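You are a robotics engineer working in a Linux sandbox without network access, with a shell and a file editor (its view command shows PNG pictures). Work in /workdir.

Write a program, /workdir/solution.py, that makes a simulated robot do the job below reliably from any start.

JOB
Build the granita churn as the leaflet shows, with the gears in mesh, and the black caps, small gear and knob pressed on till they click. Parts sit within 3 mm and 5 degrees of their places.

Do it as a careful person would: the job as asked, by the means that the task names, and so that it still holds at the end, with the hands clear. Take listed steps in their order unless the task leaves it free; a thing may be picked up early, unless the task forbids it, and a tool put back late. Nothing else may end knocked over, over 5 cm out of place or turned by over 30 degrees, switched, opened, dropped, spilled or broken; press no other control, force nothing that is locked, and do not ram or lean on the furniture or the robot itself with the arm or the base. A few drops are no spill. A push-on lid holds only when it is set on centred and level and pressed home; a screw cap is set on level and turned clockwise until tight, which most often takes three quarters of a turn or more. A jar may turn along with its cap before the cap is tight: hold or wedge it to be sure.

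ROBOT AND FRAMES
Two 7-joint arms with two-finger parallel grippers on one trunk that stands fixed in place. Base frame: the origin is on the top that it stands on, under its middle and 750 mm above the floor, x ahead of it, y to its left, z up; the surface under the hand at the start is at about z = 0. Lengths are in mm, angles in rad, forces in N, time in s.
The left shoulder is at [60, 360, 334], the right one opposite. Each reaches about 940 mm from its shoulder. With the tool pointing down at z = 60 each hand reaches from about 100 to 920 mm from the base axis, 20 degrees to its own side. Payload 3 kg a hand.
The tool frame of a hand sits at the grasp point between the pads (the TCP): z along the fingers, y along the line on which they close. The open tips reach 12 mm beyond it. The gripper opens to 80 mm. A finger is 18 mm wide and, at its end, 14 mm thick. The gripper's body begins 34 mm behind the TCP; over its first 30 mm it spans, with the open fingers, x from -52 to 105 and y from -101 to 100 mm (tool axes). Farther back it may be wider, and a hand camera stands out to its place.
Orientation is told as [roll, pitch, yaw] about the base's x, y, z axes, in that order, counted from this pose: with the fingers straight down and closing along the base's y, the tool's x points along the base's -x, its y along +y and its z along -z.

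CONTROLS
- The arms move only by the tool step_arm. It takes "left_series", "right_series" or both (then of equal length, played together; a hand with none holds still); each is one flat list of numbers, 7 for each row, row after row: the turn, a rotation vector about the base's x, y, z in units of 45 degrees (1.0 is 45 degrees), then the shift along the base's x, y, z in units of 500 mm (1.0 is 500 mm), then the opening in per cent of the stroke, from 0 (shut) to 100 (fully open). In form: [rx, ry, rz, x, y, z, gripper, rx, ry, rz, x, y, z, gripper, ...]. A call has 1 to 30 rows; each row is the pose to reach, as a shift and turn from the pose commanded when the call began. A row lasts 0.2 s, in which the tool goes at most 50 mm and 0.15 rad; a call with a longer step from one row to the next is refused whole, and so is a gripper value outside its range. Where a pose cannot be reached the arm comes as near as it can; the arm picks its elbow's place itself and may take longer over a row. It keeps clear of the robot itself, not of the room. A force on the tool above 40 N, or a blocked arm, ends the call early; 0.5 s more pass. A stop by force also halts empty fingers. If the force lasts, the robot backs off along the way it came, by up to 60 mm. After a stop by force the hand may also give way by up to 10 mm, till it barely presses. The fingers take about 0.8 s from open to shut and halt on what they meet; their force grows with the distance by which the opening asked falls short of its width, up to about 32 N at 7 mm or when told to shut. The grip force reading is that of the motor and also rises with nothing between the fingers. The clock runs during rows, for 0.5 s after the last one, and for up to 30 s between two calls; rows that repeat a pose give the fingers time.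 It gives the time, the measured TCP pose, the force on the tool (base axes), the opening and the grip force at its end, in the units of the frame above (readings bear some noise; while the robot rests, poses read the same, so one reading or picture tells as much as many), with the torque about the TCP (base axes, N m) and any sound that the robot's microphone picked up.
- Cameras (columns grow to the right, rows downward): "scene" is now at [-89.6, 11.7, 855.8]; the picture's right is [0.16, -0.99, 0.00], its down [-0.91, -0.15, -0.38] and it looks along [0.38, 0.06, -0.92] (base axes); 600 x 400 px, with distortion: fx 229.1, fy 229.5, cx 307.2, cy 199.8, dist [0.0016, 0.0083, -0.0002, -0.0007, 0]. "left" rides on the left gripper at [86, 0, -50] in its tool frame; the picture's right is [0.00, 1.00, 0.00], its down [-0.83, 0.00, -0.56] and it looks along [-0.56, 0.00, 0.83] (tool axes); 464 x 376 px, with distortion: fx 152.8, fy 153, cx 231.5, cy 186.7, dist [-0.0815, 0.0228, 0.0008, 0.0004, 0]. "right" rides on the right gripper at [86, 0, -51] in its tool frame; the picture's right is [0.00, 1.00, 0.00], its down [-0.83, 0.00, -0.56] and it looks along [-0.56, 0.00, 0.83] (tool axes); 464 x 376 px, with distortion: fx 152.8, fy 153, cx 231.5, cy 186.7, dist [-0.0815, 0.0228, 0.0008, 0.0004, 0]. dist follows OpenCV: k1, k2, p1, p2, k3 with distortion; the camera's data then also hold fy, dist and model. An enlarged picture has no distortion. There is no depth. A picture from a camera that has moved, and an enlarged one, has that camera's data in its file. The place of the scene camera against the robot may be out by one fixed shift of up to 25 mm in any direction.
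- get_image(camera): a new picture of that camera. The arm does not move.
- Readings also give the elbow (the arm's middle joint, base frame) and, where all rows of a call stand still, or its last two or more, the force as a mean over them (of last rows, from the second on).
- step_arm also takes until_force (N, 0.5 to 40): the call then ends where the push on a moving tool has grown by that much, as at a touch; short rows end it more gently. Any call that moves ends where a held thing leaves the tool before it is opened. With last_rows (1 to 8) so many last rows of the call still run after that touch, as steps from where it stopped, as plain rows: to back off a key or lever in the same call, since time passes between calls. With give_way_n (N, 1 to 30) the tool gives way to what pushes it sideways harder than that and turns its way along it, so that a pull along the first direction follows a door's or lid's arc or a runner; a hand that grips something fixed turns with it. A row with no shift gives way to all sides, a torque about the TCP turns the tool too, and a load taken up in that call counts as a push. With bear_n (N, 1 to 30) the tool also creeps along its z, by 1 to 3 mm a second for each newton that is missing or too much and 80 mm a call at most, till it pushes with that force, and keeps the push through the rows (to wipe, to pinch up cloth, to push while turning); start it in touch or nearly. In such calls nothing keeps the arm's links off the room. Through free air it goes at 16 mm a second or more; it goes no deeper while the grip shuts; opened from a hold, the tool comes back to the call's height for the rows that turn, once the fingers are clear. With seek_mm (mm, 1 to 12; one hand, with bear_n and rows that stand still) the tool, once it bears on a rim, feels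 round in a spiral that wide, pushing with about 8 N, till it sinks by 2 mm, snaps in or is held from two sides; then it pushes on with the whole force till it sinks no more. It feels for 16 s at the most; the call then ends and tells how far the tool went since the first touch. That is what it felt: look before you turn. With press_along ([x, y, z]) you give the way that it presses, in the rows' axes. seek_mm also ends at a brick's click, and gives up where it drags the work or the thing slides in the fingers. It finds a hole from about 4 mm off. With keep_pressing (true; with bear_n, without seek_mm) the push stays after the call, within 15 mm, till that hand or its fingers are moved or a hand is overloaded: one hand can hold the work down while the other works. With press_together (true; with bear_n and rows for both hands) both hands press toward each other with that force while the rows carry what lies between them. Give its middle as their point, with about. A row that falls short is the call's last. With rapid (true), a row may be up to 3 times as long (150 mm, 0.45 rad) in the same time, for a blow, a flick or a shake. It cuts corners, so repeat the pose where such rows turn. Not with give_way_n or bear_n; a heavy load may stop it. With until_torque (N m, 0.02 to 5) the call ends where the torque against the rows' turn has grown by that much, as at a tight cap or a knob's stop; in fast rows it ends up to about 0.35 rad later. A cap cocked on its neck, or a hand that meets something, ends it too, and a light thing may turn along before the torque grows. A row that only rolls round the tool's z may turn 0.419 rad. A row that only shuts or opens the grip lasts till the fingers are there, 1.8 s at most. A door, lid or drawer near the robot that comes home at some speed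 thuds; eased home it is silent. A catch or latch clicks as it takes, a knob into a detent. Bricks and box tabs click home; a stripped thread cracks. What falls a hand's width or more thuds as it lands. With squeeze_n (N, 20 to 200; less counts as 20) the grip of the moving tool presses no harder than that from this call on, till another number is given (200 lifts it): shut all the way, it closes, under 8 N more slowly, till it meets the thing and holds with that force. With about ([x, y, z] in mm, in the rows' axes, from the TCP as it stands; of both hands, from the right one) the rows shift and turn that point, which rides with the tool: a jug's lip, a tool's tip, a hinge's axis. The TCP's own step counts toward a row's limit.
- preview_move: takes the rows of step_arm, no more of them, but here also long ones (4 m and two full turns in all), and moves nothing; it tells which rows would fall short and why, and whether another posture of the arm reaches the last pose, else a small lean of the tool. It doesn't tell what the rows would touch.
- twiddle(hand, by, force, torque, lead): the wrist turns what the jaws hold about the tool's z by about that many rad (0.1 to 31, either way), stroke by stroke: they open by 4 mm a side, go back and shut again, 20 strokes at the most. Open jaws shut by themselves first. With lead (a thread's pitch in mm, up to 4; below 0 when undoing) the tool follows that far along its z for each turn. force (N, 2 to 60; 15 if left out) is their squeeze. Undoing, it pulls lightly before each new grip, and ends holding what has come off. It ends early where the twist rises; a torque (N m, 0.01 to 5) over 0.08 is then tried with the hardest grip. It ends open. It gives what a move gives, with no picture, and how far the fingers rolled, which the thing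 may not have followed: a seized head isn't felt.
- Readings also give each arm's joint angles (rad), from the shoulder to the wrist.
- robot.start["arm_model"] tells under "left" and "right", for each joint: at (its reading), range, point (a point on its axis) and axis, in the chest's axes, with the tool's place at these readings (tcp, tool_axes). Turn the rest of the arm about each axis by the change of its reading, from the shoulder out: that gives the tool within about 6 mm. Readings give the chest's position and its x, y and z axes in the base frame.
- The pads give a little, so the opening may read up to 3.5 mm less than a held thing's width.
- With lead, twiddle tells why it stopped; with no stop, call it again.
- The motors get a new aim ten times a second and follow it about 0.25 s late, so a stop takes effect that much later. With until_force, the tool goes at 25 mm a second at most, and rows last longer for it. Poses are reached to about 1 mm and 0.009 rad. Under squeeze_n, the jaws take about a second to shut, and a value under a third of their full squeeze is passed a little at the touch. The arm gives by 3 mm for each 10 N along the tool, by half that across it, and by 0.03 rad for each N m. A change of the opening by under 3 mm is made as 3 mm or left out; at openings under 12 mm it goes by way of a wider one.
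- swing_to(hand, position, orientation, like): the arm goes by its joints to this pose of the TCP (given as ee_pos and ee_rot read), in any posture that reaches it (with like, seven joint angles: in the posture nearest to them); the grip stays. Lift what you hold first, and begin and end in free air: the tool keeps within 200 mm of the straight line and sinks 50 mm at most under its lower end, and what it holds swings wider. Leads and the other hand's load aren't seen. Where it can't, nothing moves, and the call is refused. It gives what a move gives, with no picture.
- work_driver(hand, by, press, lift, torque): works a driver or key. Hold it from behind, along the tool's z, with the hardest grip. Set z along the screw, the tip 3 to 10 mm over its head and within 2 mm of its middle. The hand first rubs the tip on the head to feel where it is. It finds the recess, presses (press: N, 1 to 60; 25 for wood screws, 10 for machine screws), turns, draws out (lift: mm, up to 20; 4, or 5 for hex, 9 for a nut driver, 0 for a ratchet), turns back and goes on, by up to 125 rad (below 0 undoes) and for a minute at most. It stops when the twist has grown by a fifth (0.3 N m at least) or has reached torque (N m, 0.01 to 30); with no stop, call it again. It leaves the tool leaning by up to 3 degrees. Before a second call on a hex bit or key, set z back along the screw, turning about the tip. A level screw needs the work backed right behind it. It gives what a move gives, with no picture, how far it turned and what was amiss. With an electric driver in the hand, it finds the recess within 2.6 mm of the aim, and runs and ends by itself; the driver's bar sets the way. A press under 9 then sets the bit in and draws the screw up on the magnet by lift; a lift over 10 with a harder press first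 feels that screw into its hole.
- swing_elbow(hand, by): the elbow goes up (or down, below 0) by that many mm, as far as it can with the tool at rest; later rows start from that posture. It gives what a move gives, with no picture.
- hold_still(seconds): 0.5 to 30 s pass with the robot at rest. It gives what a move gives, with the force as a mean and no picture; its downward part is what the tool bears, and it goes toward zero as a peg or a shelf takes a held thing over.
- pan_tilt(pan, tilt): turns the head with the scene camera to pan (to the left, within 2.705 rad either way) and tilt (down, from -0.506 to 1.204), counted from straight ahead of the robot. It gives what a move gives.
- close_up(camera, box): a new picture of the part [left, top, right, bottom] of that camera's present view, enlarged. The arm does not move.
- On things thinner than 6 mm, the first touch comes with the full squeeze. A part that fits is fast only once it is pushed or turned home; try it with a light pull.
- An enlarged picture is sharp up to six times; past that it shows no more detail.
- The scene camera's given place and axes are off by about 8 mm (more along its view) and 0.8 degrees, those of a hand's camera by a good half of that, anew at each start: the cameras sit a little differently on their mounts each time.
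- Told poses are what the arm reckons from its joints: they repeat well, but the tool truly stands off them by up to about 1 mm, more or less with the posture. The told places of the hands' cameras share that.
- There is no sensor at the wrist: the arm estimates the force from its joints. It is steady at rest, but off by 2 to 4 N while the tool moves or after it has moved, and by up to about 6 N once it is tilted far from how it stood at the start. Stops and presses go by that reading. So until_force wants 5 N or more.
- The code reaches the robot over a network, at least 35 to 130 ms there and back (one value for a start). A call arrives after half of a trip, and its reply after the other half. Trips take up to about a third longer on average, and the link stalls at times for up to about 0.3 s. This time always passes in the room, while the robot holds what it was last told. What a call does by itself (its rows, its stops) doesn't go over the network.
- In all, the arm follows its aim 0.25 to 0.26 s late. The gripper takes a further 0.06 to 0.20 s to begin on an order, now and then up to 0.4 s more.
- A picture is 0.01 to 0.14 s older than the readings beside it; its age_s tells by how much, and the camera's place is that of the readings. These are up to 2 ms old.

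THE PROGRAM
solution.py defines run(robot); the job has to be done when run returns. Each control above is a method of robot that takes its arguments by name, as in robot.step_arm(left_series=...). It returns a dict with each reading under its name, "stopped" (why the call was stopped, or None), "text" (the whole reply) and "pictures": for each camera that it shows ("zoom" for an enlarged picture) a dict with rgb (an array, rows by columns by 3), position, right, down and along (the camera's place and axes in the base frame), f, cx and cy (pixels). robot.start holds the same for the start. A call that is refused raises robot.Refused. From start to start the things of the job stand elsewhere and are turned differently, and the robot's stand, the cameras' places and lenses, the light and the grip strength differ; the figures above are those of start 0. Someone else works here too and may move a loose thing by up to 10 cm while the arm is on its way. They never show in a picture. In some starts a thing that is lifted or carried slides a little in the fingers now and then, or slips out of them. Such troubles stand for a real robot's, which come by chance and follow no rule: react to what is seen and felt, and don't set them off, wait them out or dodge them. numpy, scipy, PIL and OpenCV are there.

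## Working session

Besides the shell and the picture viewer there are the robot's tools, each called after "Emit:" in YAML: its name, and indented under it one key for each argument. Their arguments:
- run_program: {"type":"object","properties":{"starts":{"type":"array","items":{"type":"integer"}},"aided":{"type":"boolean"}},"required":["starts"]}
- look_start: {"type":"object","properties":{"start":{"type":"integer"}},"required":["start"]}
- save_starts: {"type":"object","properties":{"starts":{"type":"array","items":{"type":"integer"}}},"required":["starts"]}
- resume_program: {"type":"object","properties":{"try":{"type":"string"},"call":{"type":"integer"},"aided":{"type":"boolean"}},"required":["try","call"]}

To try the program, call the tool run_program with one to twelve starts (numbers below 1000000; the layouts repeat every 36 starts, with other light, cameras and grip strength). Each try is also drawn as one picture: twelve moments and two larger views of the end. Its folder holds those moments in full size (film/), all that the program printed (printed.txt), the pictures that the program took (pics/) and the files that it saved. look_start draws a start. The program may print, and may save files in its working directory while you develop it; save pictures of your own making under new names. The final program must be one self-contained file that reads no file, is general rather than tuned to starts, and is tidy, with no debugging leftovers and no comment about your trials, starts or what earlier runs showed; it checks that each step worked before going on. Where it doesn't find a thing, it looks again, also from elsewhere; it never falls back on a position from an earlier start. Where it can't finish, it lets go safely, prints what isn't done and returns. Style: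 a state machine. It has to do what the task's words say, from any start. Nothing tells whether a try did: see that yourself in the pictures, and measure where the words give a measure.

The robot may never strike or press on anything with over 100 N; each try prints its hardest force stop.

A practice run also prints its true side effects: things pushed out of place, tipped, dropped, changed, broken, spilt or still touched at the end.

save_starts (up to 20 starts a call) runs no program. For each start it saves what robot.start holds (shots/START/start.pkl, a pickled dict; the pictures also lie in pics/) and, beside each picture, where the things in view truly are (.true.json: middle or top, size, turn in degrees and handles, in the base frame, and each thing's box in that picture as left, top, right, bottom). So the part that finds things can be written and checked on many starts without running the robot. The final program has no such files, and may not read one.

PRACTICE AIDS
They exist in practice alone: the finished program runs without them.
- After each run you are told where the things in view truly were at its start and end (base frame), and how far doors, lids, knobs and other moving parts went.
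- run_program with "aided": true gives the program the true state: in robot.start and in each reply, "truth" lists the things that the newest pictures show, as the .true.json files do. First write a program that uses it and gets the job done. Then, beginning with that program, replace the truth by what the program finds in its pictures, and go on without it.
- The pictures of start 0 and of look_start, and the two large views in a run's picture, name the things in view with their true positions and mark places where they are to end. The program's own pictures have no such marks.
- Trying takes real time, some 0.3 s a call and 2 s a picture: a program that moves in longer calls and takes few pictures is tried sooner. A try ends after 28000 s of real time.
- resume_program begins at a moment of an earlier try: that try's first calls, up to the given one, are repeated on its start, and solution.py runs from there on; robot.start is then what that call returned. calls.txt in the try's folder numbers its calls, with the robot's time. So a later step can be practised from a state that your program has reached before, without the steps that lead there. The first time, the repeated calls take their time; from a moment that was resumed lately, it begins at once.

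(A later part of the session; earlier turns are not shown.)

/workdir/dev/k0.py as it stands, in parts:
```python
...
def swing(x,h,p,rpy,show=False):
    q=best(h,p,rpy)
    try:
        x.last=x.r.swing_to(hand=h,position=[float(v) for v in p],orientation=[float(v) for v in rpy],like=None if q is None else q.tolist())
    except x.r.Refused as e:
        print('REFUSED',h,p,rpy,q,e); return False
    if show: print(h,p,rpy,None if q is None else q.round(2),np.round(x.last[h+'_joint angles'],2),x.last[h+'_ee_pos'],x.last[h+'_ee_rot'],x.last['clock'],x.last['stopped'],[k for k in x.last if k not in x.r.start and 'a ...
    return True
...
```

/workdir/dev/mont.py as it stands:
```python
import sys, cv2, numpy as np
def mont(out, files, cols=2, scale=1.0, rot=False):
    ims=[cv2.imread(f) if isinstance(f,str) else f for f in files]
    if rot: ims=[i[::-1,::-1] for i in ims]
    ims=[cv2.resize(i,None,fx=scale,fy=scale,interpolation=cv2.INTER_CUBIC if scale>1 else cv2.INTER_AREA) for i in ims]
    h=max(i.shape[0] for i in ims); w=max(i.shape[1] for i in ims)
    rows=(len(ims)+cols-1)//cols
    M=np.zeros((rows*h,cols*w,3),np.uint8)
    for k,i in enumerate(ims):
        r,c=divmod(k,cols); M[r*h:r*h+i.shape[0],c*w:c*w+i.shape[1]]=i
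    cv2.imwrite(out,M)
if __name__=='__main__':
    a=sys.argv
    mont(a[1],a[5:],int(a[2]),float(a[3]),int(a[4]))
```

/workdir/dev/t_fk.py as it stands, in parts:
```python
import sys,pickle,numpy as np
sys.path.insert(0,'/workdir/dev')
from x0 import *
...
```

View /tmp/a.png

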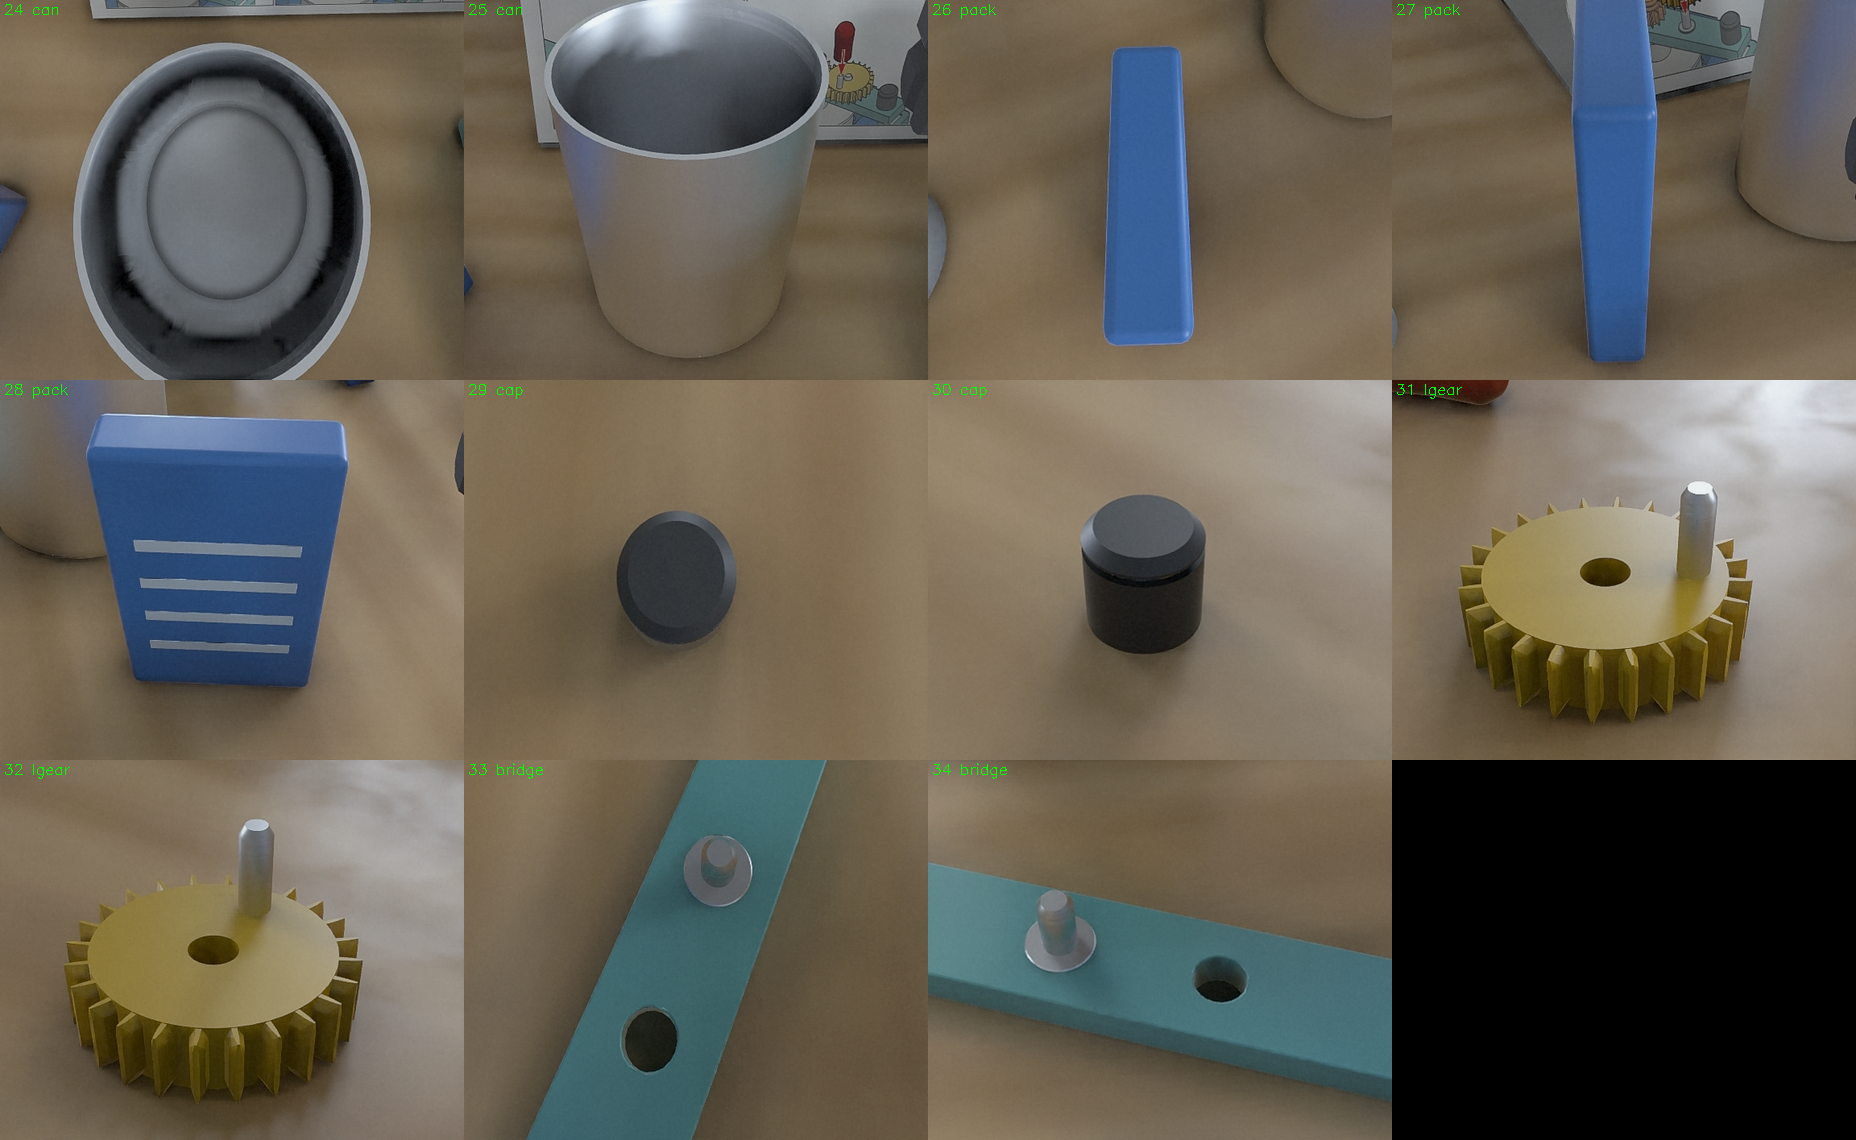

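```bash
mkdir -p /workdir/src; cd /workdir; cat > src/a_geom.py <<'EOF'
"""Builds the granita churn of the leaflet with a two-armed robot.

The program is a state machine (class Churn, at the end of the file). It rests on
  - shapes of the parts and of the hand, which serve both for seeing and for keeping clear,
  - an edge fitter that finds a shape's pose in calibrated pictures,
  - a survey that maps the bench and proposes where each part lies,
  - an arm model that chooses postures and ways between them.
Lengths are in mm, angles in rad; a pose is a 4 x 4 matrix.
"""
import itertools

import cv2
import numpy as np
from scipy import ndimage
from scipy.spatial import cKDTree
from scipy.spatial.transform import Rotation

# ---------------------------------------------------------------- poses

PI = np.pi
X, Y, Z = np.eye(3)
POINTING_DOWN = np.diag([-1.0, 1.0, -1.0, 1.0])


def shift(x=0.0, y=0.0, z=0.0):
    pose = np.eye(4)
    pose[:3, 3] = x, y, z
    return pose


def turn(rotvec):
    pose = np.eye(4)
    pose[:3, :3] = cv2.Rodrigues(np.asarray(rotvec, float))[0]
    return pose


def standing(x, y, z=0.0, yaw=0.0):
    return shift(x, y, z) @ turn(Z * yaw)


def inverse(pose):
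    back = np.eye(4)
    back[:3, :3] = pose[:3, :3].T
    back[:3, 3] = -pose[:3, :3].T @ pose[:3, 3]
    return back


def carry(pose, points):
    return np.asarray(points, float) @ pose[:3, :3].T + pose[:3, 3]


def origin(pose):
    return pose[:3, 3].copy()


def yaw_of(pose):
    return np.arctan2(pose[1, 0], pose[0, 0])


def tilt_of(pose):
    return np.arccos(np.clip(pose[2, 2], -1, 1))


def wrap(angle, period=2 * PI):
    return (angle + period / 2) % period - period / 2


def norm(vectors):
    return np.linalg.norm(vectors, axis=-1)


def unit(vectors):
    return vectors / np.maximum(norm(vectors), 1e-9)[..., None]


def rotvec_between(start, end):
    """The turn, about the base's axes, that takes one pose's axes to the other's."""
    return Rotation.from_matrix(end[:3, :3] @ start[:3, :3].T).as_rotvec()


def nudged(pose, step):
    """The pose shifted by step[:3] and turned by step[3:], both in its own axes."""
    return pose @ shift(*step[:3]) @ turn(step[3:])


def raised(pose, height):
    return shift(z=height) @ pose


def circle(count, phase=0.0):
    angles = phase + np.arange(count) * 2 * PI / count
    return np.stack([np.cos(angles), np.sin(angles), np.zeros(count)], 1)

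EOF
cat > src/b_shape.py <<'EOF'

# ---------------------------------------------------------------- shapes

class Shape:
    """A rigid thing: rods and rings give its edges in a picture, convex solids give its bulk."""

    def __init__(self):
        self.rods, self.rings, self.solids = [], [], []

    def rod(self, a, b, radius_a=0.0, radius_b=None):
        """A cone's two outlines; with no radius, a crease."""
        self.rods.append((np.array(a, float), np.array(b, float), radius_a,
                          radius_a if radius_b is None else radius_b))

    def path(self, corners):
        for a, b in zip(corners, corners[1:]):
            self.rod(a, b)

    def ring(self, centre, radius):
        self.rings.append((np.array(centre, float), radius))

    def block(self, low, high, pose=np.eye(4)):
        normals = np.vstack([np.eye(3), -np.eye(3)]) @ pose[:3, :3].T
        offsets = np.r_[np.maximum(low, high), -np.minimum(low, high)]
        self.solids.append((normals, offsets + normals @ origin(pose)))

    def rounded_block(self, low, high, radius):
        """A block with rounded edges, and its outline."""
        low, high = np.minimum(low, high) + radius, np.maximum(low, high) - radius
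        corners = np.array(list(itertools.product(*zip(low, high))))
        for a, b in itertools.combinations(corners, 2):
            if np.count_nonzero(a != b) == 1:
                self.rod(a, b, radius)
        normals = unit(np.array([n for n in itertools.product((-1.0, 0, 1), repeat=3) if any(n)]))
        self.solids.append((normals, (normals @ corners.T).max(1) + 0.92 * radius))

    def cone(self, x, y, radius_a, z_a, radius_b, z_b):
        around = circle(20)
        normals = np.vstack([unit(around * (z_b - z_a) + Z * (radius_a - radius_b)), Z, -Z])
        rim = np.array([x, y, z_a]) + around * radius_a * 0.987
        self.solids.append((normals, np.r_[(normals[:-2] * rim).sum(1), z_b, -z_a]))

    def turned(self, profile, x=0.0, y=0.0, plain=()):
        """A body of revolution from (radius, z) pairs, bottom first; `plain` pairs show no crease."""
        for index, (radius, z) in enumerate(profile):
            if index not in plain:
                self.ring((x, y, z), radius)
        for (radius_a, z_a), (radius_b, z_b) in zip(profile, profile[1:]):
            if z_b > z_a:
                self.rod((x, y, z_a), (x, y, z_b), radius_a, radius_b)
                self.cone(x, y, radius_a, z_a, radius_b, z_b)

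    def edges(self, eye, spacing):
        """Points on the edges as seen from `eye`, hidden or not, and the edges' directions."""
        points, directions = [np.zeros((0, 3))], [np.zeros((0, 3))]
        for a, b, radius_a, radius_b in self.rods:
            length = np.linalg.norm(b - a)
            lines = [(a, b)] if radius_a == radius_b == 0 else outlines(a, b, radius_a, radius_b, eye)
            count = max(1, round(length / spacing))
            for start, end in lines:
                points.append(start + np.outer((np.arange(count) + 0.5) / count, end - start))
                directions.append(np.tile(unit(end - start), (count, 1)))
        for centre, radius in self.rings:
            around = circle(max(8, round(2 * PI * radius / spacing)), 0.1)
            points.append(centre + radius * around)
            directions.append(np.cross(Z, around))
        return np.vstack(points), np.vstack(directions)

    def hides(self, points, eye, margin=-0.15):
        """Which points lie in or behind the shape, grown by `margin`, as seen from `eye`."""
        hidden = np.zeros(len(points), bool)
        for normals, offsets in self.solids:
            room = offsets + margin - points @ normals.T
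            speed = (eye - points) @ normals.T
            when = room / np.where(np.abs(speed) < 1e-9, 1e-9, speed)
            enter = np.where(speed < 0, when, 0).max(1).clip(0)
            hidden |= enter < np.where(speed >= 0, when, 1).min(1).clip(None, 1)
        return hidden

    def distance(self, points):
        """A lower bound of each point's distance from the shape; below 0 inside it."""
        return np.min([(points @ normals.T - offsets).max(-1) for normals, offsets in self.solids], 0)


def outlines(a, b, radius_a, radius_b, eye):
    """The two lines along which a cone is seen edge-on."""
    length = np.linalg.norm(b - a)
    axis = (b - a) / length
    height = (eye - a) @ axis
    across = eye - a - height * axis
    cosine = (radius_a + (radius_b - radius_a) * height / length) / max(np.linalg.norm(across), 1e-9)
    if abs(cosine) >= 1:
        return []
    across = unit(across)
    sideways = np.cross(axis, across) * np.sqrt(1 - cosine ** 2)
    return [(a + radius_a * out, b + radius_b * out)
            for out in (across * cosine + sideways, across * cosine - sideways)]

EOF
cat > src/d_fit.py <<'EOF'

# ---------------------------------------------------------------- pictures and the edge fitter

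def camera_pose(picture):
    pose = np.eye(4)
    axes = np.stack([picture['right'], picture['down'], picture['along']], 1)
    pose[:3, :3] = Rotation.from_matrix(axes).as_matrix()
    pose[:3, 3] = picture['position']
    return pose


def sample(image, pixels):
    """The image's values at (column, row) positions of any array shape."""
    flat = np.asarray(pixels, np.float32).reshape(-1, 2)
    padded = np.zeros((-(-len(flat) // 512) * 512, 2), np.float32)
    padded[:len(flat)] = flat
    values = cv2.remap(image, padded.reshape(-1, 512, 2), None, cv2.INTER_LINEAR,
                       borderMode=cv2.BORDER_REPLICATE)
    return values.reshape((-1,) + image.shape[2:])[:len(flat)].reshape(np.shape(pixels)[:-1] + image.shape[2:])


class View:
    """A picture without distortion, with its camera's pose and the (shape, pose) pairs in its way."""

    def __init__(self, picture, pose, blockers=()):
        self.rgb, self.f = np.ascontiguousarray(picture['rgb']), picture['f']
        self.centre = np.array([picture['cx'], picture['cy']], float)
        self.pose, self.blockers = pose, list(blockers)
        self.size = np.array(self.rgb.shape[1::-1])
        if picture.get('dist') is not None:
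            given = np.array([[self.f, 0, self.centre[0]], [0, picture['fy'], self.centre[1]], [0, 0, 1]])
            self.rgb = cv2.undistort(self.rgb, given, np.asarray(picture['dist'], float), None, self.matrix())
        red, green, blue = np.moveaxis(np.log(self.rgb.astype(np.float32) + 20), 2, 0)
        self.tones = np.dstack([(red + green + blue) / 3, 1.2 * (red - green), 0.6 * (red + green) - 1.2 * blue])
        self.blurs = {}

    def matrix(self):
        return np.array([[self.f, 0, self.centre[0]], [0, self.f, self.centre[1]], [0, 0, 1]])

    def project(self, points):
        local = (np.asarray(points, float) - self.pose[:3, 3]) @ self.pose[:3, :3]
        return self.centre + self.f * local[..., :2] / np.maximum(local[..., 2:], 1.0)

    def contains(self, pixels, border=3):
        return ((pixels >= border) & (pixels <= self.size - 1 - border)).all(-1)

    def rays(self, pixels):
        flat = (np.asarray(pixels, float) - self.centre) / self.f
        return np.concatenate([flat, np.ones_like(flat[..., :1])], -1) @ self.pose[:3, :3].T

    def on_level(self, pixels, z):
        """Where the pixels' rays meet the level z."""
        rays = self.rays(pixels)
        return origin(self.pose) + rays * (z - self.pose[2, 3]) / np.minimum(rays[..., 2:], -1e-3)

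    def pixel_size(self, point):
        return max((point - origin(self.pose)) @ self.pose[:3, 2], 20.0) / self.f

    def blurred(self, sigma):
        sigma = round(sigma, 1)
        if sigma not in self.blurs:
            self.blurs[sigma] = cv2.GaussianBlur(self.tones, (0, 0), sigma)
        return self.blurs[sigma]

    def shows(self, points, margin=1.5):
        """Which points (base frame) lie in the picture with no blocker before them."""
        shown = self.contains(self.project(points))
        for shape, pose in self.blockers:
            back = inverse(pose)
            shown[shown] = ~shape.hides(carry(back, points[shown]), carry(back, origin(self.pose)), margin)
        return shown


def visible_edges(shape, pose, view, spacing=5.0):
    """The shape's edge points that the view should show (own frame), and their normals in the picture."""
    eye = carry(inverse(pose), origin(view.pose))
    points, directions = shape.edges(eye, spacing * view.pixel_size(origin(pose)))
    keep = view.shows(carry(pose, points))
    keep[keep] = ~shape.hides(points[keep], eye)
    points, directions = points[keep], directions[keep]
    along = unit(view.project(carry(pose, points + 0.1 * directions)) - view.project(carry(pose, points)))
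    return points, along[:, ::-1] * (1, -1)


def nearest_edges(view, pixels, normals, reach):
    """For each pixel, the offset along its normal to the likeliest edge, and that edge's weight."""
    blur = max(0.7, reach / 6)
    offsets = np.arange(-reach - blur, reach + 1.2 * blur, blur / 2)
    lines = pixels[:, None] + offsets[:, None] * normals[:, None]
    along = normals[:, None, ::-1] * (1, -1)
    profile = np.mean([sample(view.blurred(blur), lines + side * along) for side in (-1.5, 0, 1.5)], 0)
    slope = norm(profile[:, 2:] - profile[:, :-2])
    before, here, after = slope[:, :-2], slope[:, 1:-1], slope[:, 2:]
    places = offsets[2:-2] + blur / 4 * (after - before) / np.maximum(2 * here - before - after, 1e-9)
    strength = np.where((here > before) & (here >= after) & (here > 0.012), here / (here + 0.05), 0)
    best = (strength * np.exp(-np.minimum((1.5 * places / reach) ** 2, 20))).argmax(1)
    rows = np.arange(len(pixels))
    return places[rows, best] * (strength[rows, best] > 0), strength[rows, best]


def fit(shape, pose, views, freedom, reaches=(8, 5, 3, 2, 2)):
    """Refines a pose on the views' edges; `freedom` is how far it may be out, as for nudged().

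    Returns the pose and the share of the shape's edges that the pictures bear out.
    """
    freedom = np.asarray(freedom, float)
    free = np.flatnonzero(freedom)
    total, support = np.zeros(6), 0.0
    for reach in reaches:
        rows, misses, weights = [], [], []
        for view in views:
            points, normals = visible_edges(shape, pose, view)
            if len(points):
                pixels = view.project(carry(pose, points))
                offsets, strength = nearest_edges(view, pixels, normals, reach)
                slopes = [((view.project(carry(nudged(pose, np.eye(6)[axis] * 1e-4), points)) - pixels)
                           * normals).sum(1) / 1e-4 for axis in free]
                rows.append(np.stack(slopes, 1))
                misses.append(offsets)
                weights.append(strength)
        if sum(map(len, misses)) < 12:
            return pose, 0.0
        rows, misses, weights = np.vstack(rows), np.concatenate(misses), np.concatenate(weights)
        prior = 4.0 / freedom[free] ** 2
        step = np.zeros(len(free))
        for width in reach * np.array([0.6, 0.4, 0.3, 0.25, 0.25]):
            trust = weights / (1 + ((misses - rows @ step) / width) ** 2) ** 2
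            step = np.linalg.solve(rows.T * trust @ rows + np.diag(prior),
                                   rows.T * trust @ misses - prior * total[free])
        support = np.mean((weights > 0.25) & (np.abs(misses - rows @ step) < 1.2))
        change = np.zeros(6)
        change[free] = step
        pose, total = nudged(pose, change), total + change
    return pose, float(support)

EOF
cat > dev/lib.py <<'EOF'
import glob,sys,pickle
sys.path.insert(0,'/workdir/dev')
for _f in sorted(glob.glob('/workdir/src/*.py')):
    exec(compile(open(_f).read(),_f,'exec'))
from mont import mont
def tool_of(state,h):
    T=np.eye(4);T[:3,:3]=Rotation.from_euler('xyz',state[h+'_ee_rot']).as_matrix();T=T@POINTING_DOWN;T[:3,3]=state[h+'_ee_pos'];return T
def overlay(view,items,scale=1,flip=True,spacing=4,text=''):
    im=(255*(view.rgb[:,:,::-1]/255.)**0.75).astype(np.uint8)
    im=cv2.resize(im,None,fx=scale,fy=scale,interpolation=cv2.INTER_CUBIC)
    for shape,pose in items:
        pts,n=visible_edges(shape,pose,view,spacing)
        for u in (view.project(carry(pose,pts))+0.5)*scale-0.5:
            cv2.circle(im,(int(round(u[0]*16)),int(round(u[1]*16))),10,(255,0,255),-1,cv2.LINE_AA,4)
    if flip: im=im[::-1,::-1].copy()
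    if text: cv2.putText(im,text,(3,14),0,0.5,(0,255,0),1)
    return im
def ba(build,dims,free_dims,poses,obs,mounts,pose_free=(0,1,5),reaches=(12,8,5,3,2,2,1.5),verbose=True,mount_sig=(5,5,5,.01,.01,.01),view_sig=None):
    """obs: (view, told camera pose, mount key or None, pose index). dims measured with poses and mounts."""
    dims=dict(dims);poses=[p.copy() for p in poses];mounts=dict(mounts)
    fm=[k for k in mounts if mount_sig is not None]
    tot={k:np.zeros(6) for k in mounts}
    vo=[np.zeros(6) for o in obs]
    for reach in reaches:
        n=len(free_dims)+len(poses)*len(pose_free)+6*len(fm);n0=n
        if view_sig is not None: n+=6*len(obs)
        J=[];r=[];w=[];vi=[]
        shape=build(dims); alt=[build({**dims,k:dims[k]+1e-3}) for k in free_dims]
        for io,(v,told,mk,pi) in enumerate(obs):
            v.pose=nudged(told@mounts[mk],vo[io]);pose=poses[pi]
            eye=carry(inverse(pose),origin(v.pose));sp=5*v.pixel_size(origin(pose))*1.00137
            P,D=shape.edges(eye,sp);keep=v.shows(carry(pose,P));keep[keep]=~shape.hides(P[keep],eye)
            if not keep.any(): continue
            P=P[keep];px=v.project(carry(pose,P));N=unit(v.project(carry(pose,P+.1*D[keep]))-px)[:,::-1]*(1,-1)
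            off,s=nearest_edges(v,px,N,reach);j=np.zeros((len(P),n));c=0
            for a in alt:
                P2=a.edges(eye,sp)[0]
                if len(P2)==len(keep): j[:,c]=((v.project(carry(pose,P2[keep]))-px)*N).sum(1)/1e-3
                c+=1
            for k,ax in enumerate(pose_free):
                j[:,c+pi*len(pose_free)+k]=((v.project(carry(nudged(pose,np.eye(6)[ax]*1e-4),P))-px)*N).sum(1)/1e-4
            c+=len(poses)*len(pose_free);p0=v.pose
            for ax in range(6):
                v.pose=nudged(p0,np.eye(6)[ax]*1e-4);d=((v.project(carry(pose,P))-px)*N).sum(1)/1e-4
                if mk in fm: j[:,c+6*fm.index(mk)+ax]=d
                if view_sig is not None: j[:,n0+6*io+ax]=d
            v.pose=p0;J.append(j);r.append(off);w.append(s);vi.append(np.full(len(s),io))
        J=np.vstack(J);r=np.concatenate(r);w=np.concatenate(w);vi=np.concatenate(vi)
        pr=np.full(n,1e-2);x0=np.zeros(n);c=len(free_dims)+len(poses)*len(pose_free)
        pr[:len(free_dims)]=0.5
        for i,k in enumerate(fm): pr[c+6*i:c+6*i+6]=1/np.array(mount_sig)**2;x0[c+6*i:c+6*i+6]=tot[k]
        if view_sig is not None: pr[n0:]=np.tile(10/np.array(view_sig)**2,len(obs));x0[n0:]=np.concatenate(vo)
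        x=np.zeros(n)
        for wd in reach*np.array([.6,.4,.3,.25,.25]):
            t=w/(1+((r-J@x)/wd)**2)**2;H=J.T*t@J+np.diag(pr);x=np.linalg.solve(H,J.T*t@r-pr*x0)
        for i,k in enumerate(free_dims): dims[k]+=x[i]
        for i in range(len(poses)):
            s=np.zeros(6);s[list(pose_free)]=x[len(free_dims)+i*len(pose_free):][:len(pose_free)];poses[i]=nudged(poses[i],s)
        for i,k in enumerate(fm): mounts[k]=nudged(mounts[k],x[c+6*i:c+6*i+6]);tot[k]+=x[c+6*i:c+6*i+6]
        if view_sig is not None:
            for i in range(len(obs)): vo[i]=vo[i]+x[n0+6*i:n0+6*i+6]
        e=r-J@x
    for io,(v,told,mk,pi) in enumerate(obs): v.pose=nudged(told@mounts[mk],vo[io])
    if verbose:
        sd=np.sqrt(np.diag(np.linalg.inv(H)))
        print('dims',{k:(round(float(dims[k]),2),round(float(sd[i]),2)) for i,k in enumerate(free_dims)})
        print('support',[round(float(np.mean((w>.25)[vi==i]&(abs(e[vi==i])<1.2))),2) for i in np.unique(vi)],'mad',round(np.median(abs(e[w>.25])),3))
        for p in poses: print('pose',origin(p).round(2),np.degrees(Rotation.from_matrix(p[:3,:3]).as_euler('xyz')).round(2))
        for k in fm: print('mount',k,tot[k][:3].round(2),np.degrees(tot[k][3:]).round(3))
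        if view_sig is not None: print('view rms',np.sqrt(np.mean(np.square(vo),0))[:3].round(2),np.degrees(np.sqrt(np.mean(np.square(vo),0))[3:]).round(3))
    return dims,poses,mounts
EOF
cat > dev/m_stand.py <<'EOF'
from lib import *
S=pickle.load(open('/workdir/runs/005_start0/shots.pkl','rb'))
for i in (10,12,15,16,17,20,23):
    h=S[i]['cam'];M=inverse(tool_of(S[i]['state'],h))@camera_pose(S[i]);print(h,origin(M).round(2),M[:3,2].round(4),M[:3,0].round(4))
def build(d):
    s=Shape();o,i,H=d['out'],d['in'],d['H']
    for k in range(4):
        T=turn(Z*k*PI/2)
        s.path(carry(T,[(o,-o+6,H),(o,o-6,H)]));s.path(carry(T,[(i,-i,H),(i,i,H)]))
        s.path(carry(T,[(o,-o+6,0),(o,o-6,0)]))
        s.rod(carry(T,(o-d['rc'],o-d['rc'],2)),carry(T,(o-d['rc'],o-d['rc'],H-2)),d['rc'])
        s.block((i,-o+2,0),(o,o-2,H),T)
        b=d['b'];s.block((b,b,0),(i,i,d['Hb']-1),T)
    for sg in(1,-1):
        s.turned([(d['r1'],90),(d['r1'],d['z1']),(d['r2'],d['z1']),(d['r2'],d['z2']),(d['r3'],d['z3'])],sg*d['px'],0,plain=(0,3))
    return s
d=dict(out=74,H=84,rc=4,b=34,Hb=84,r1=6,z1=143,r2=4,z2=160,r3=2.5,z3=163,px=86);d['in']=68
pose=standing(391,16,0,np.radians(-91))
idx=range(10,24)
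V=[View(S[i],camera_pose(S[i])) for i in idx]
mont('/tmp/a.png',[overlay(V[k],[(build(d),pose)]) for k in (0,1,2,7,8,9)],3)
EOF
cd dev; python3 m_stand.py
```

```text
right [ 8.575e+01 -1.000e-02 -5.044e+01] [-5.616e-01  5.000e-04  8.274e-01] [1.6e-03 1.0e+00 5.0e-04]
right [ 86.24  -0.37 -50.7 ] [-0.563   0.0014  0.8265] [ 1.9e-03  1.0e+00 -4.0e-04]
right [ 85.63  -0.3  -50.43] [-0.5617  0.      0.8274] [8.e-04 1.e+00 5.e-04]
right [ 86.05  -0.26 -50.43] [-5.610e-01  6.000e-04  8.278e-01] [1.1e-03 1.0e+00 1.0e-04]
left [ 86.1   -0.3  -51.27] [-5.622e-01  8.000e-04  8.270e-01] [ 1.2e-03  1.0e+00 -2.0e-04]
left [ 86.25   0.21 -51.27] [-5.628e-01  5.000e-04  8.266e-01] [2.e-03 1.e+00 8.e-04]
left [ 86.48  -0.47 -51.12] [-0.562   0.001   0.8271] [ 8.e-04  1.e+00 -6.e-04]
```

View /tmp/a.png

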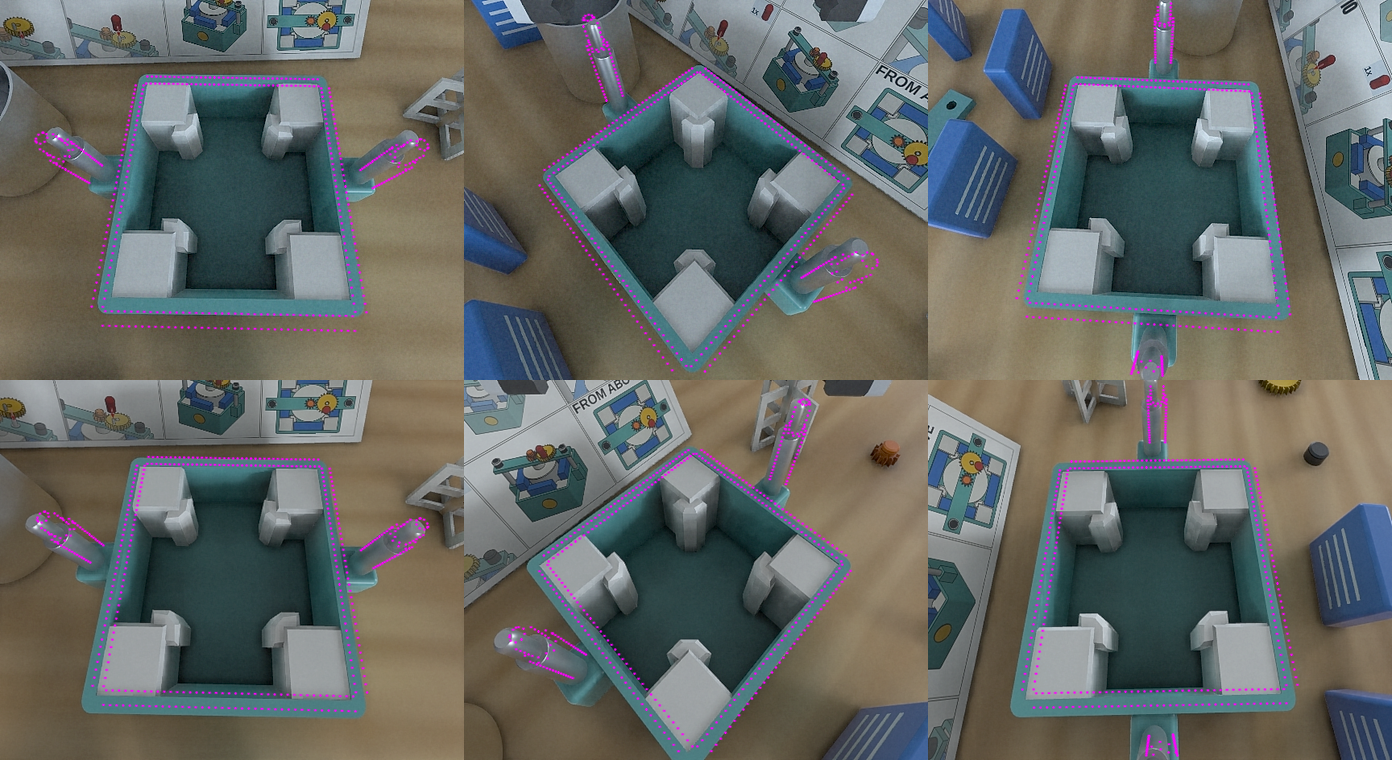

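```bash
cd /workdir/dev; cat >> m_stand.py <<'EOF'
obs=[(v,camera_pose(S[i]),S[i]['cam'],0) for v,i in zip(V,idx)]
M={'left':np.eye(4),'right':np.eye(4)}
d,P,M=ba(build,d,['out','in','H','px'],[pose],obs,M,reaches=(20,20,14,14,10,8,5,3,2))
d,P,M=ba(build,d,['out','in','H','px','r1','z1','r2','r3','z2','z3','rc'],P,obs,M,reaches=(5,4,3,3,2,2,2,1.5),view_sig=(.3,.3,.3,.001,.001,.001))
pickle.dump(M,open('mounts0.pkl','wb'))
mont('/tmp/a.png',[overlay(V[k],[(build(d),P[0])],1.3) for k in (0,1,5,7,12,13)],3)
EOF
python3 m_stand.py | tail -14
```

```text
left [ 86.1   -0.3  -51.27] [-5.622e-01  8.000e-04  8.270e-01] [ 1.2e-03  1.0e+00 -2.0e-04]
left [ 86.25   0.21 -51.27] [-5.628e-01  5.000e-04  8.266e-01] [2.e-03 1.e+00 8.e-04]
left [ 86.48  -0.47 -51.12] [-0.562   0.001   0.8271] [ 8.e-04  1.e+00 -6.e-04]
dims {'out': (74.08, 0.07), 'in': (74.08, 0.07), 'H': (85.02, 0.11), 'px': (84.62, 0.1)}
support [0.88, 0.84, 0.89, 0.83, 0.9, 0.84, 0.85, 0.44, 0.53, 0.52, 0.49, 0.5, 0.36, 0.32] mad 0.357
pose [391.92  16.12   0.  ] [  0.     0.   -90.64]
mount left [ 3.47 11.55  2.86] [ 2.421 -1.418  0.372]
mount right [-0.31  0.97 -6.38] [0.31  0.192 0.206]
dims {'out': (74.0, 0.11), 'in': (73.99, 0.11), 'H': (85.49, 0.17), 'px': (84.9, 0.12), 'r1': (6.49, 0.03), 'z1': (140.9, 0.27), 'r2': (4.03, 0.05), 'r3': (2.79, 0.07), 'z2': (161.63, 0.55), 'z3': (163.56, 0.28), 'rc': (5.62, 1.38)}
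support [0.94, 0.89, 0.91, 0.92, 0.94, 0.89, 0.92, 0.89, 0.9, 0.89, 0.89, 0.87, 0.92, 0.88] mad 0.183
pose [391.73  16.06   0.  ] [  0.     0.   -90.78]
mount left [ -5.99 -10.52   1.51] [-2.494  1.308 -0.416]
mount right [ 0.22  0.06 -0.18] [-0.001 -0.077  0.09 ]
view rms [0.07 0.08 0.04] [0.012 0.011 0.006]
```

View /tmp/a.png

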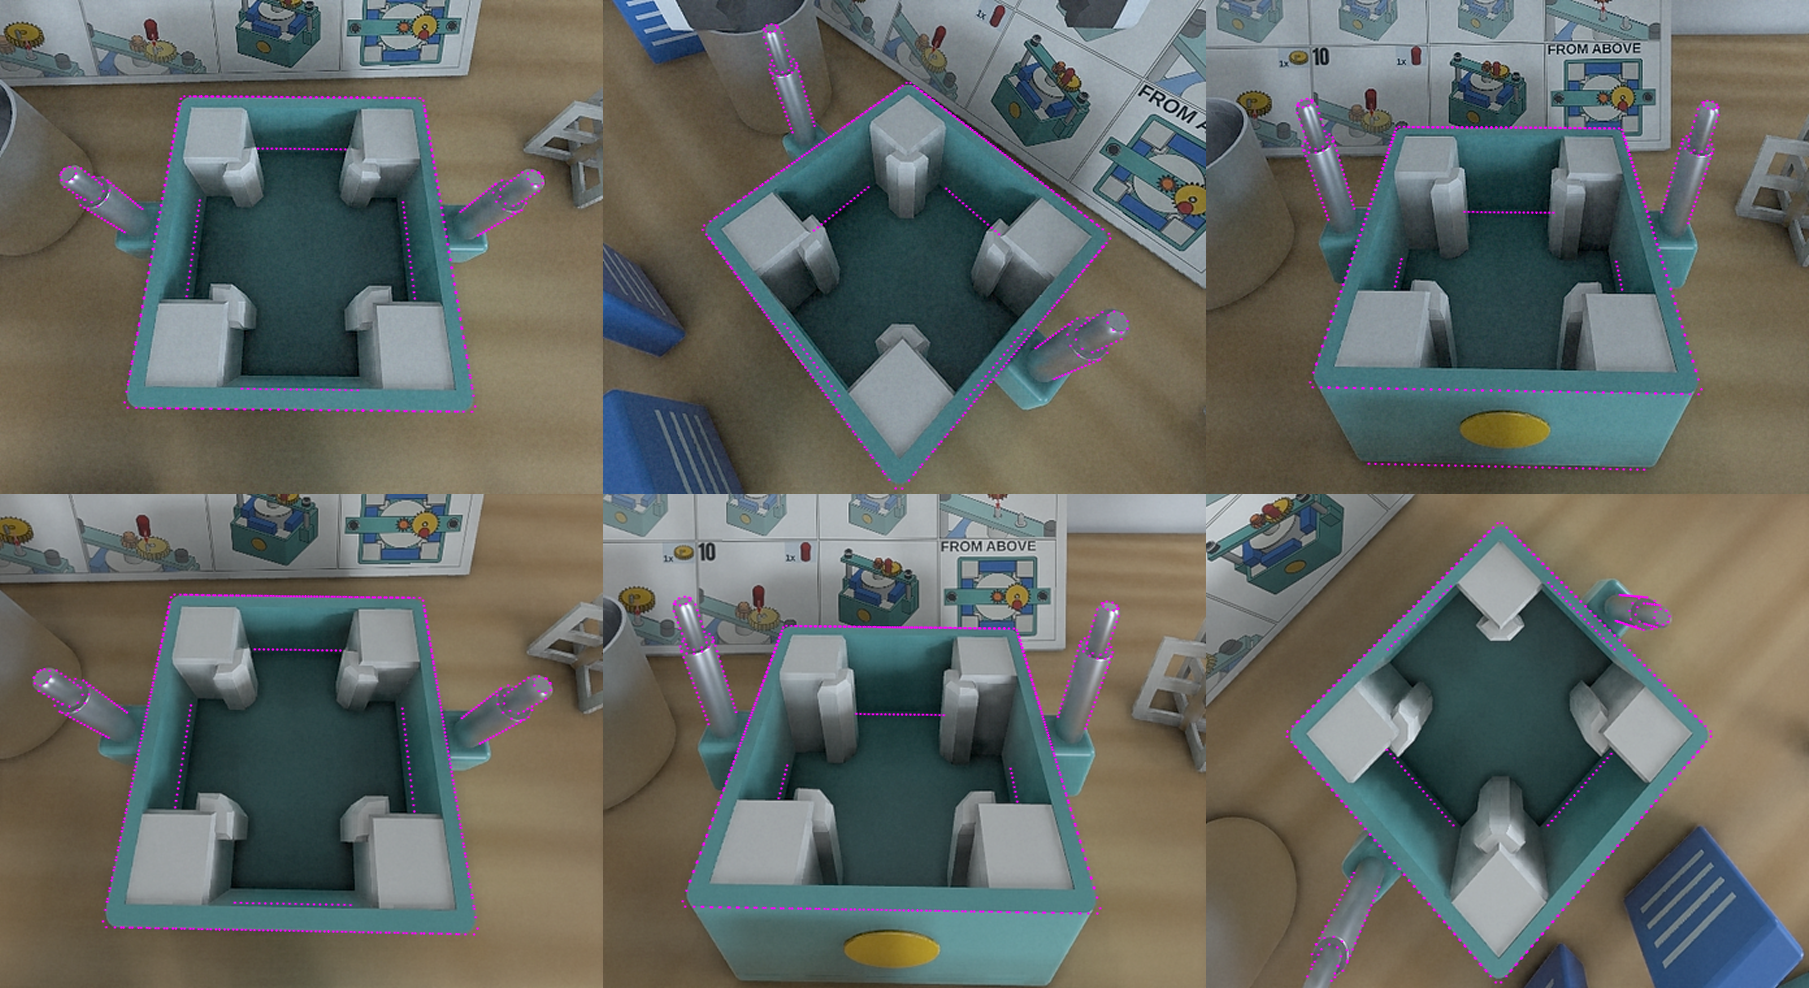

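```bash
cd /workdir; python3 - <<'EOF'
import re
s=open('src/b_shape.py').read()
s=s.replace('''    """A rigid thing: rods and rings give its edges in a picture, convex solids give its bulk."""

    def __init__(self):
        self.rods, self.rings, self.solids = [], [], []
''','''    """A rigid thing: rods and rings give its edges in a picture, convex solids give its bulk.

    `tint` is the way in which its colour differs from what lies around it (see View.tones);
    it holds for the solids that are added before bare() is called.
    """

    def __init__(self, tint=None):
        self.rods, self.rings, self.solids = [], [], []
        self.tint, self.tinted = tint, np.inf

    def bare(self):
        self.tinted = len(self.solids)
''')
a=s.index('    def hides(');b=s.index('    def distance(')
s=s[:a]+'''    def hits(self, points, eye, margin):
        """For each solid, grown by `margin`: the share of the way from `eye` to each point at which it is met."""
        rays, shares = points - eye, []
        for normals, offsets in self.solids:
            speed = normals @ rays.T
            when = (offsets + margin - normals @ eye)[:, None] / np.where(np.abs(speed) < 1e-9, 1e-9, speed)
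            enter = np.where(speed < 0, when, 0).max(0)
            shares.append(np.where(enter < np.where(speed >= 0, when, np.inf).min(0), enter, np.inf))
        return np.array(shares).reshape(len(self.solids), len(points))

    def hides(self, points, eye, margin=-0.15):
        return (self.hits(points, eye, margin) < 1).any(0)

    def shows_tint(self, points, eye):
        """Whether the line of sight through each point first meets a tinted solid."""
        shares = self.hits(points, eye, 0.0)
        return np.isfinite(shares.min(0)) & (shares.argmin(0) < self.tinted)

'''+s[b:]
open('src/b_shape.py','w').write(s)
s=open('src/d_fit.py').read()
a=s.index('def visible_edges(');b=s.index('def fit(')
s=s[:a]+'''def edge_normals(shape, pose, view, points, directions):
    """The edges' normals in the picture, and the change of tone to be expected along each."""
    pixels = view.project(carry(pose, points))
    normals = unit(view.project(carry(pose, points + 0.1 * directions)) - pixels)[:, ::-1] * (1, -1)
    if shape.tint is None:
        return normals, np.zeros((len(points), 3))
    back, step = inverse(pose), np.clip(0.7 / view.pixel_size(origin(pose)), 1, 4) * normals
    sides = carry(back, origin(view.pose) + view.rays(np.vstack([pixels + step, pixels - step])))
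    ahead, behind = shape.shows_tint(sides, carry(back, origin(view.pose))).reshape(2, -1).astype(float)
    return normals, np.outer(ahead - behind, unit(np.array(shape.tint, float)))


def visible_edges(shape, pose, view, spacing=5.0):
    """The shape's edge points (own frame) that the view should show, with what edge_normals() tells."""
    eye = carry(inverse(pose), origin(view.pose))
    points, directions = shape.edges(eye, spacing * view.pixel_size(origin(pose)))
    keep = view.shows(carry(pose, points))
    keep[keep] = ~shape.hides(points[keep], eye)
    if not keep.any():
        return points[keep], np.zeros((0, 2)), np.zeros((0, 3))
    return (points[keep], *edge_normals(shape, pose, view, points[keep], directions[keep]))


def edge_strength(change, expected):
    """0 to 1: how much a change of tone looks like an edge; one of the wrong sense counts little."""
    size = norm(change)
    sense = (change * expected).sum(-1) / np.maximum(size, 1e-6)
    return size / (size + 0.05) * np.clip(0.8 + 2 * sense, 0.1, 1)


def nearest_edges(view, pixels, normals, expected, reach):
    """For each pixel, the offset along its normal to the likeliest edge, and that edge's strength."""
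    blur = max(0.7, reach / 6)
    offsets = np.arange(-reach - blur, reach + 1.2 * blur, blur / 2)
    lines = pixels[:, None] + offsets[:, None] * normals[:, None]
    along = normals[:, None, ::-1] * (1, -1)
    profile = np.mean([sample(view.blurred(blur), lines + side * along) for side in (-1.5, 0, 1.5)], 0)
    change = profile[:, 2:] - profile[:, :-2]
    slope = norm(change)
    before, here, after = slope[:, :-2], slope[:, 1:-1], slope[:, 2:]
    places = offsets[2:-2] + blur / 4 * (after - before) / np.maximum(2 * here - before - after, 1e-9)
    peaks = (here > before) & (here >= after) & (here > 0.01)
    strength = peaks * edge_strength(change[:, 1:-1], expected[:, None])
    best = (strength * np.exp(-np.minimum((1.5 * places / reach) ** 2, 20))).argmax(1)
    rows = np.arange(len(pixels))
    return places[rows, best] * (strength[rows, best] > 0), strength[rows, best]


def best_step(shape, pose, views, steps, blur):
    """The pose after the one of `steps` (as for nudged) that lays its edges best on the views'."""
    steps = np.asarray(steps, float)
    turns = Rotation.from_rotvec(steps[:, 3:]).as_matrix()
    score = np.zeros(len(steps))
    for view in views:
        points, normals, expected = visible_edges(shape, pose, view, 4.0)
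        every = slice(None, None, len(points) // 160 + 1)
        points, normals, expected = points[every], normals[every], expected[every]
        if len(points):
            pixels = view.project(carry(pose, points @ turns.transpose(0, 2, 1) + steps[:, None, :3]))
            image = view.blurred(blur)
            change = sample(image, pixels + normals * blur / 2) - sample(image, pixels - normals * blur / 2)
            score += (edge_strength(change, expected) * view.contains(pixels)).mean(1)
    return nudged(pose, steps[score.argmax()])


def search(shape, pose, views, span, pitch=3.0):
    """Tries all poses within `span` (as for nudged) of the given one, about `pitch` pixels apart."""
    size = np.mean([view.pixel_size(origin(pose)) for view in views])
    extent = norm(shape.edges(Z * 1e3, 10.0)[0][:, :2]).max()
    scale = np.r_[np.ones(3), np.full(3, extent)] / size
    while np.prod(2 * np.ceil(span * scale / pitch) + 1) > 4000:
        pitch *= 1.15
    axes = [np.linspace(-out, out, 2 * int(np.ceil(out * each / pitch)) + 1) for out, each in zip(span, scale)]
    pose = best_step(shape, pose, views, list(itertools.product(*axes)), 0.6 * pitch)
    return search(shape, pose, views, (np.asarray(span) > 0) * pitch / scale) if pitch > 4.5 else pose


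'''+s[b:]
s=s.replace("points, normals = visible_edges(shape, pose, view)","points, normals, expected = visible_edges(shape, pose, view)").replace("nearest_edges(view, pixels, normals, reach)\n                slopes","nearest_edges(view, pixels, normals, expected, reach)\n                slopes")
s=s.replace("(weights > 0.25)","(weights > 0.2)")
open('src/d_fit.py','w').write(s)
s=open('dev/lib.py').read()
s=s.replace("pts,n=visible_edges","pts,n,ex=visible_edges").replace("for u in (view.project(carry(pose,pts))+0.5)*scale-0.5:","for u,e in zip((view.project(carry(pose,pts))+0.5)*scale-0.5,ex):").replace("10,(255,0,255)","10,(255,0,255) if e.any() else (0,255,0)")
s=s.replace("N=unit(v.project(carry(pose,P+.1*D[keep]))-px)[:,::-1]*(1,-1)","N,EX=edge_normals(shape,pose,v,P,D[keep])").replace("nearest_edges(v,px,N,reach)","nearest_edges(v,px,N,EX,reach)")
open('dev/lib.py','w').write(s)
EOF
cat > dev/m_stand.py <<'EOF'
from lib import *
S=pickle.load(open('/workdir/runs/005_start0/shots.pkl','rb'))
def build(d,full=False):
    s=Shape((0,-1,-0.2));o,i,H=d['out'],d['in'],d['H']
    TT=[turn(Z*k*PI/2) for k in range(4)]
    for T in TT:
        s.path(carry(T,[(o,-o+6,H),(o,o-6,H)]));s.path(carry(T,[(i,-i,H),(i,i,H)]))
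        s.path(carry(T,[(o,-o+6,0),(o,o-6,0)]))
        s.rod(carry(T,(o-d['rc'],o-d['rc'],2)),carry(T,(o-d['rc'],o-d['rc'],H-2)),d['rc'])
        s.block((i,-o+2,0),(o,o-2,H),T)
    s.block((-i,-i,0),(i,i,4))
    for sg in(1,-1): s.rounded_block((sg*72,-d['lw'],d['lz0']),(sg*d['lx'],d['lw'],d['lz']),2)
    s.bare()
    for T in TT:
        b=d['b'];s.block((b+1,b+1,0),(i,i,d['Hb']),T)
        if full:
            s.path(carry(T,[(i,d['bt'],d['Hb']),(d['bt'],d['bt'],d['Hb']),(d['bt'],i,d['Hb'])]))
            s.path(carry(T,[(i,b,d['Hc']),(48,b,d['Hc'])]));s.path(carry(T,[(b,i,d['Hc']),(b,48,d['Hc'])]))
            s.path(carry(T,[(i,b,8),(i,b,80)]));s.path(carry(T,[(b,i,8),(b,i,80)]))
            s.path(carry(T,[(i,-b,d['fl']),(i,b,d['fl'])]))
    for sg in(1,-1):
        s.turned([(d['r1'],90),(d['r1'],d['z1']),(d['r2'],d['z1']),(d['r2'],d['z2']),(d['r3'],d['z3'])],sg*d['px'],0,plain=(0,3))
    return s
d=dict(out=74,H=85.3,rc=4,b=34,Hb=85,bt=36,Hc=82,r1=6.5,z1=141,r2=4,z2=161,r3=2.8,z3=163,px=85,lw=11,lx=96,lz=70,lz0=20,fl=5);d['in']=69
if __name__=='__main__':
    pose=standing(391.7,16,0,np.radians(-90.8))
    idx=range(10,24)
    V=[View(S[i],camera_pose(S[i])) for i in idx]
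    obs=[(v,camera_pose(S[i]),S[i]['cam'],0) for v,i in zip(V,idx)]
    M=pickle.load(open('mounts0.pkl','rb'))
    d,P,M=ba(build,d,['lz','lx','lw','lz0'],[pose],obs,M,reaches=(15,15,10,8,5),mount_sig=None,pose_free=())
    d,P,M=ba(build,d,['out','in','H','px','r1','z1','r2','r3','z2','z3','rc','lw','lx','lz','lz0'],P,obs,M,reaches=(4,3,3,2,2,2,1.5),view_sig=(.3,.3,.3,.001,.001,.001))
    d,P,M=ba(lambda d:build(d,True),d,['b','bt','Hb','Hc','fl'],P,obs,M,reaches=(4,3,3,2,2,2,1.5),mount_sig=None)
    pickle.dump(M,open('mounts0.pkl','wb'))
    for k in M: print(k,origin(M[k]),np.degrees(rotvec_between(np.eye(4),M[k])))
    S4=pickle.load(open('/workdir/runs/004_start0/shots.pkl','rb'))
    V4=[View(S4[i],camera_pose(S4[i])@M['right']) for i in (19,25,27)]
    mont('/tmp/a.png',[overlay(v,[(build(d,True),P[0])],1.3) for v in [V[0],V[1],V[12]]+V4],3)
EOF
cd dev; time python3 m_stand.py | tail -18
```

```text
dims {'lz': (83.63, 0.19), 'lx': (95.33, 0.08), 'lw': (11.6, 0.05), 'lz0': (46.21, 0.54)}
support [0.65, 0.62, 0.66, 0.64, 0.63, 0.59, 0.66, 0.65, 0.65, 0.6, 0.62, 0.62, 0.62, 0.61] mad 0.562
pose [391.7  16.    0. ] [  0.    0.  -90.8]
dims {'out': (74.03, 0.11), 'in': (66.88, 0.1), 'H': (85.37, 0.18), 'px': (84.9, 0.13), 'r1': (6.49, 0.03), 'z1': (140.88, 0.29), 'r2': (4.03, 0.05), 'r3': (2.81, 0.08), 'z2': (161.65, 0.62), 'z3': (163.54, 0.3), 'rc': (4.0, 1.41), 'lw': (11.71, 0.08), 'lx': (95.21, 0.18), 'lz': (83.77, 0.33), 'lz0': (46.42, 0.68)}
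support [0.94, 0.94, 0.98, 0.97, 0.95, 0.87, 0.97, 0.93, 0.96, 0.96, 0.97, 0.93, 0.95, 0.95] mad 0.22
pose [391.71  16.03   0.  ] [  0.     0.   -90.76]
mount left [-0.18 -0.08  0.01] [-0.019  0.047  0.003]
mount right [-0.11  0.09  0.01] [ 0.025  0.028 -0.009]
view rms [0.06 0.06 0.03] [0.01  0.009 0.004]
dims {'b': (33.79, 0.04), 'bt': (35.89, 0.05), 'Hb': (84.53, 0.15), 'Hc': (80.15, 0.24), 'fl': (6.5, 0.35)}
support [0.92, 0.93, 0.93, 0.93, 0.94, 0.86, 0.94, 0.89, 0.94, 0.9, 0.95, 0.9, 0.88, 0.91] mad 0.304
pose [391.71  16.02   0.  ] [  0.     0.   -90.76]
left [-2.8079567   0.74349453  3.99105883] [-0.09422868 -0.07114408 -0.08429515]
right [-0.23935391  1.16443219 -6.5689551 ] [0.33423375 0.14170578 0.28403846]
real	0m9.969s
user	0m10.711s
sys	0m0.303s
```

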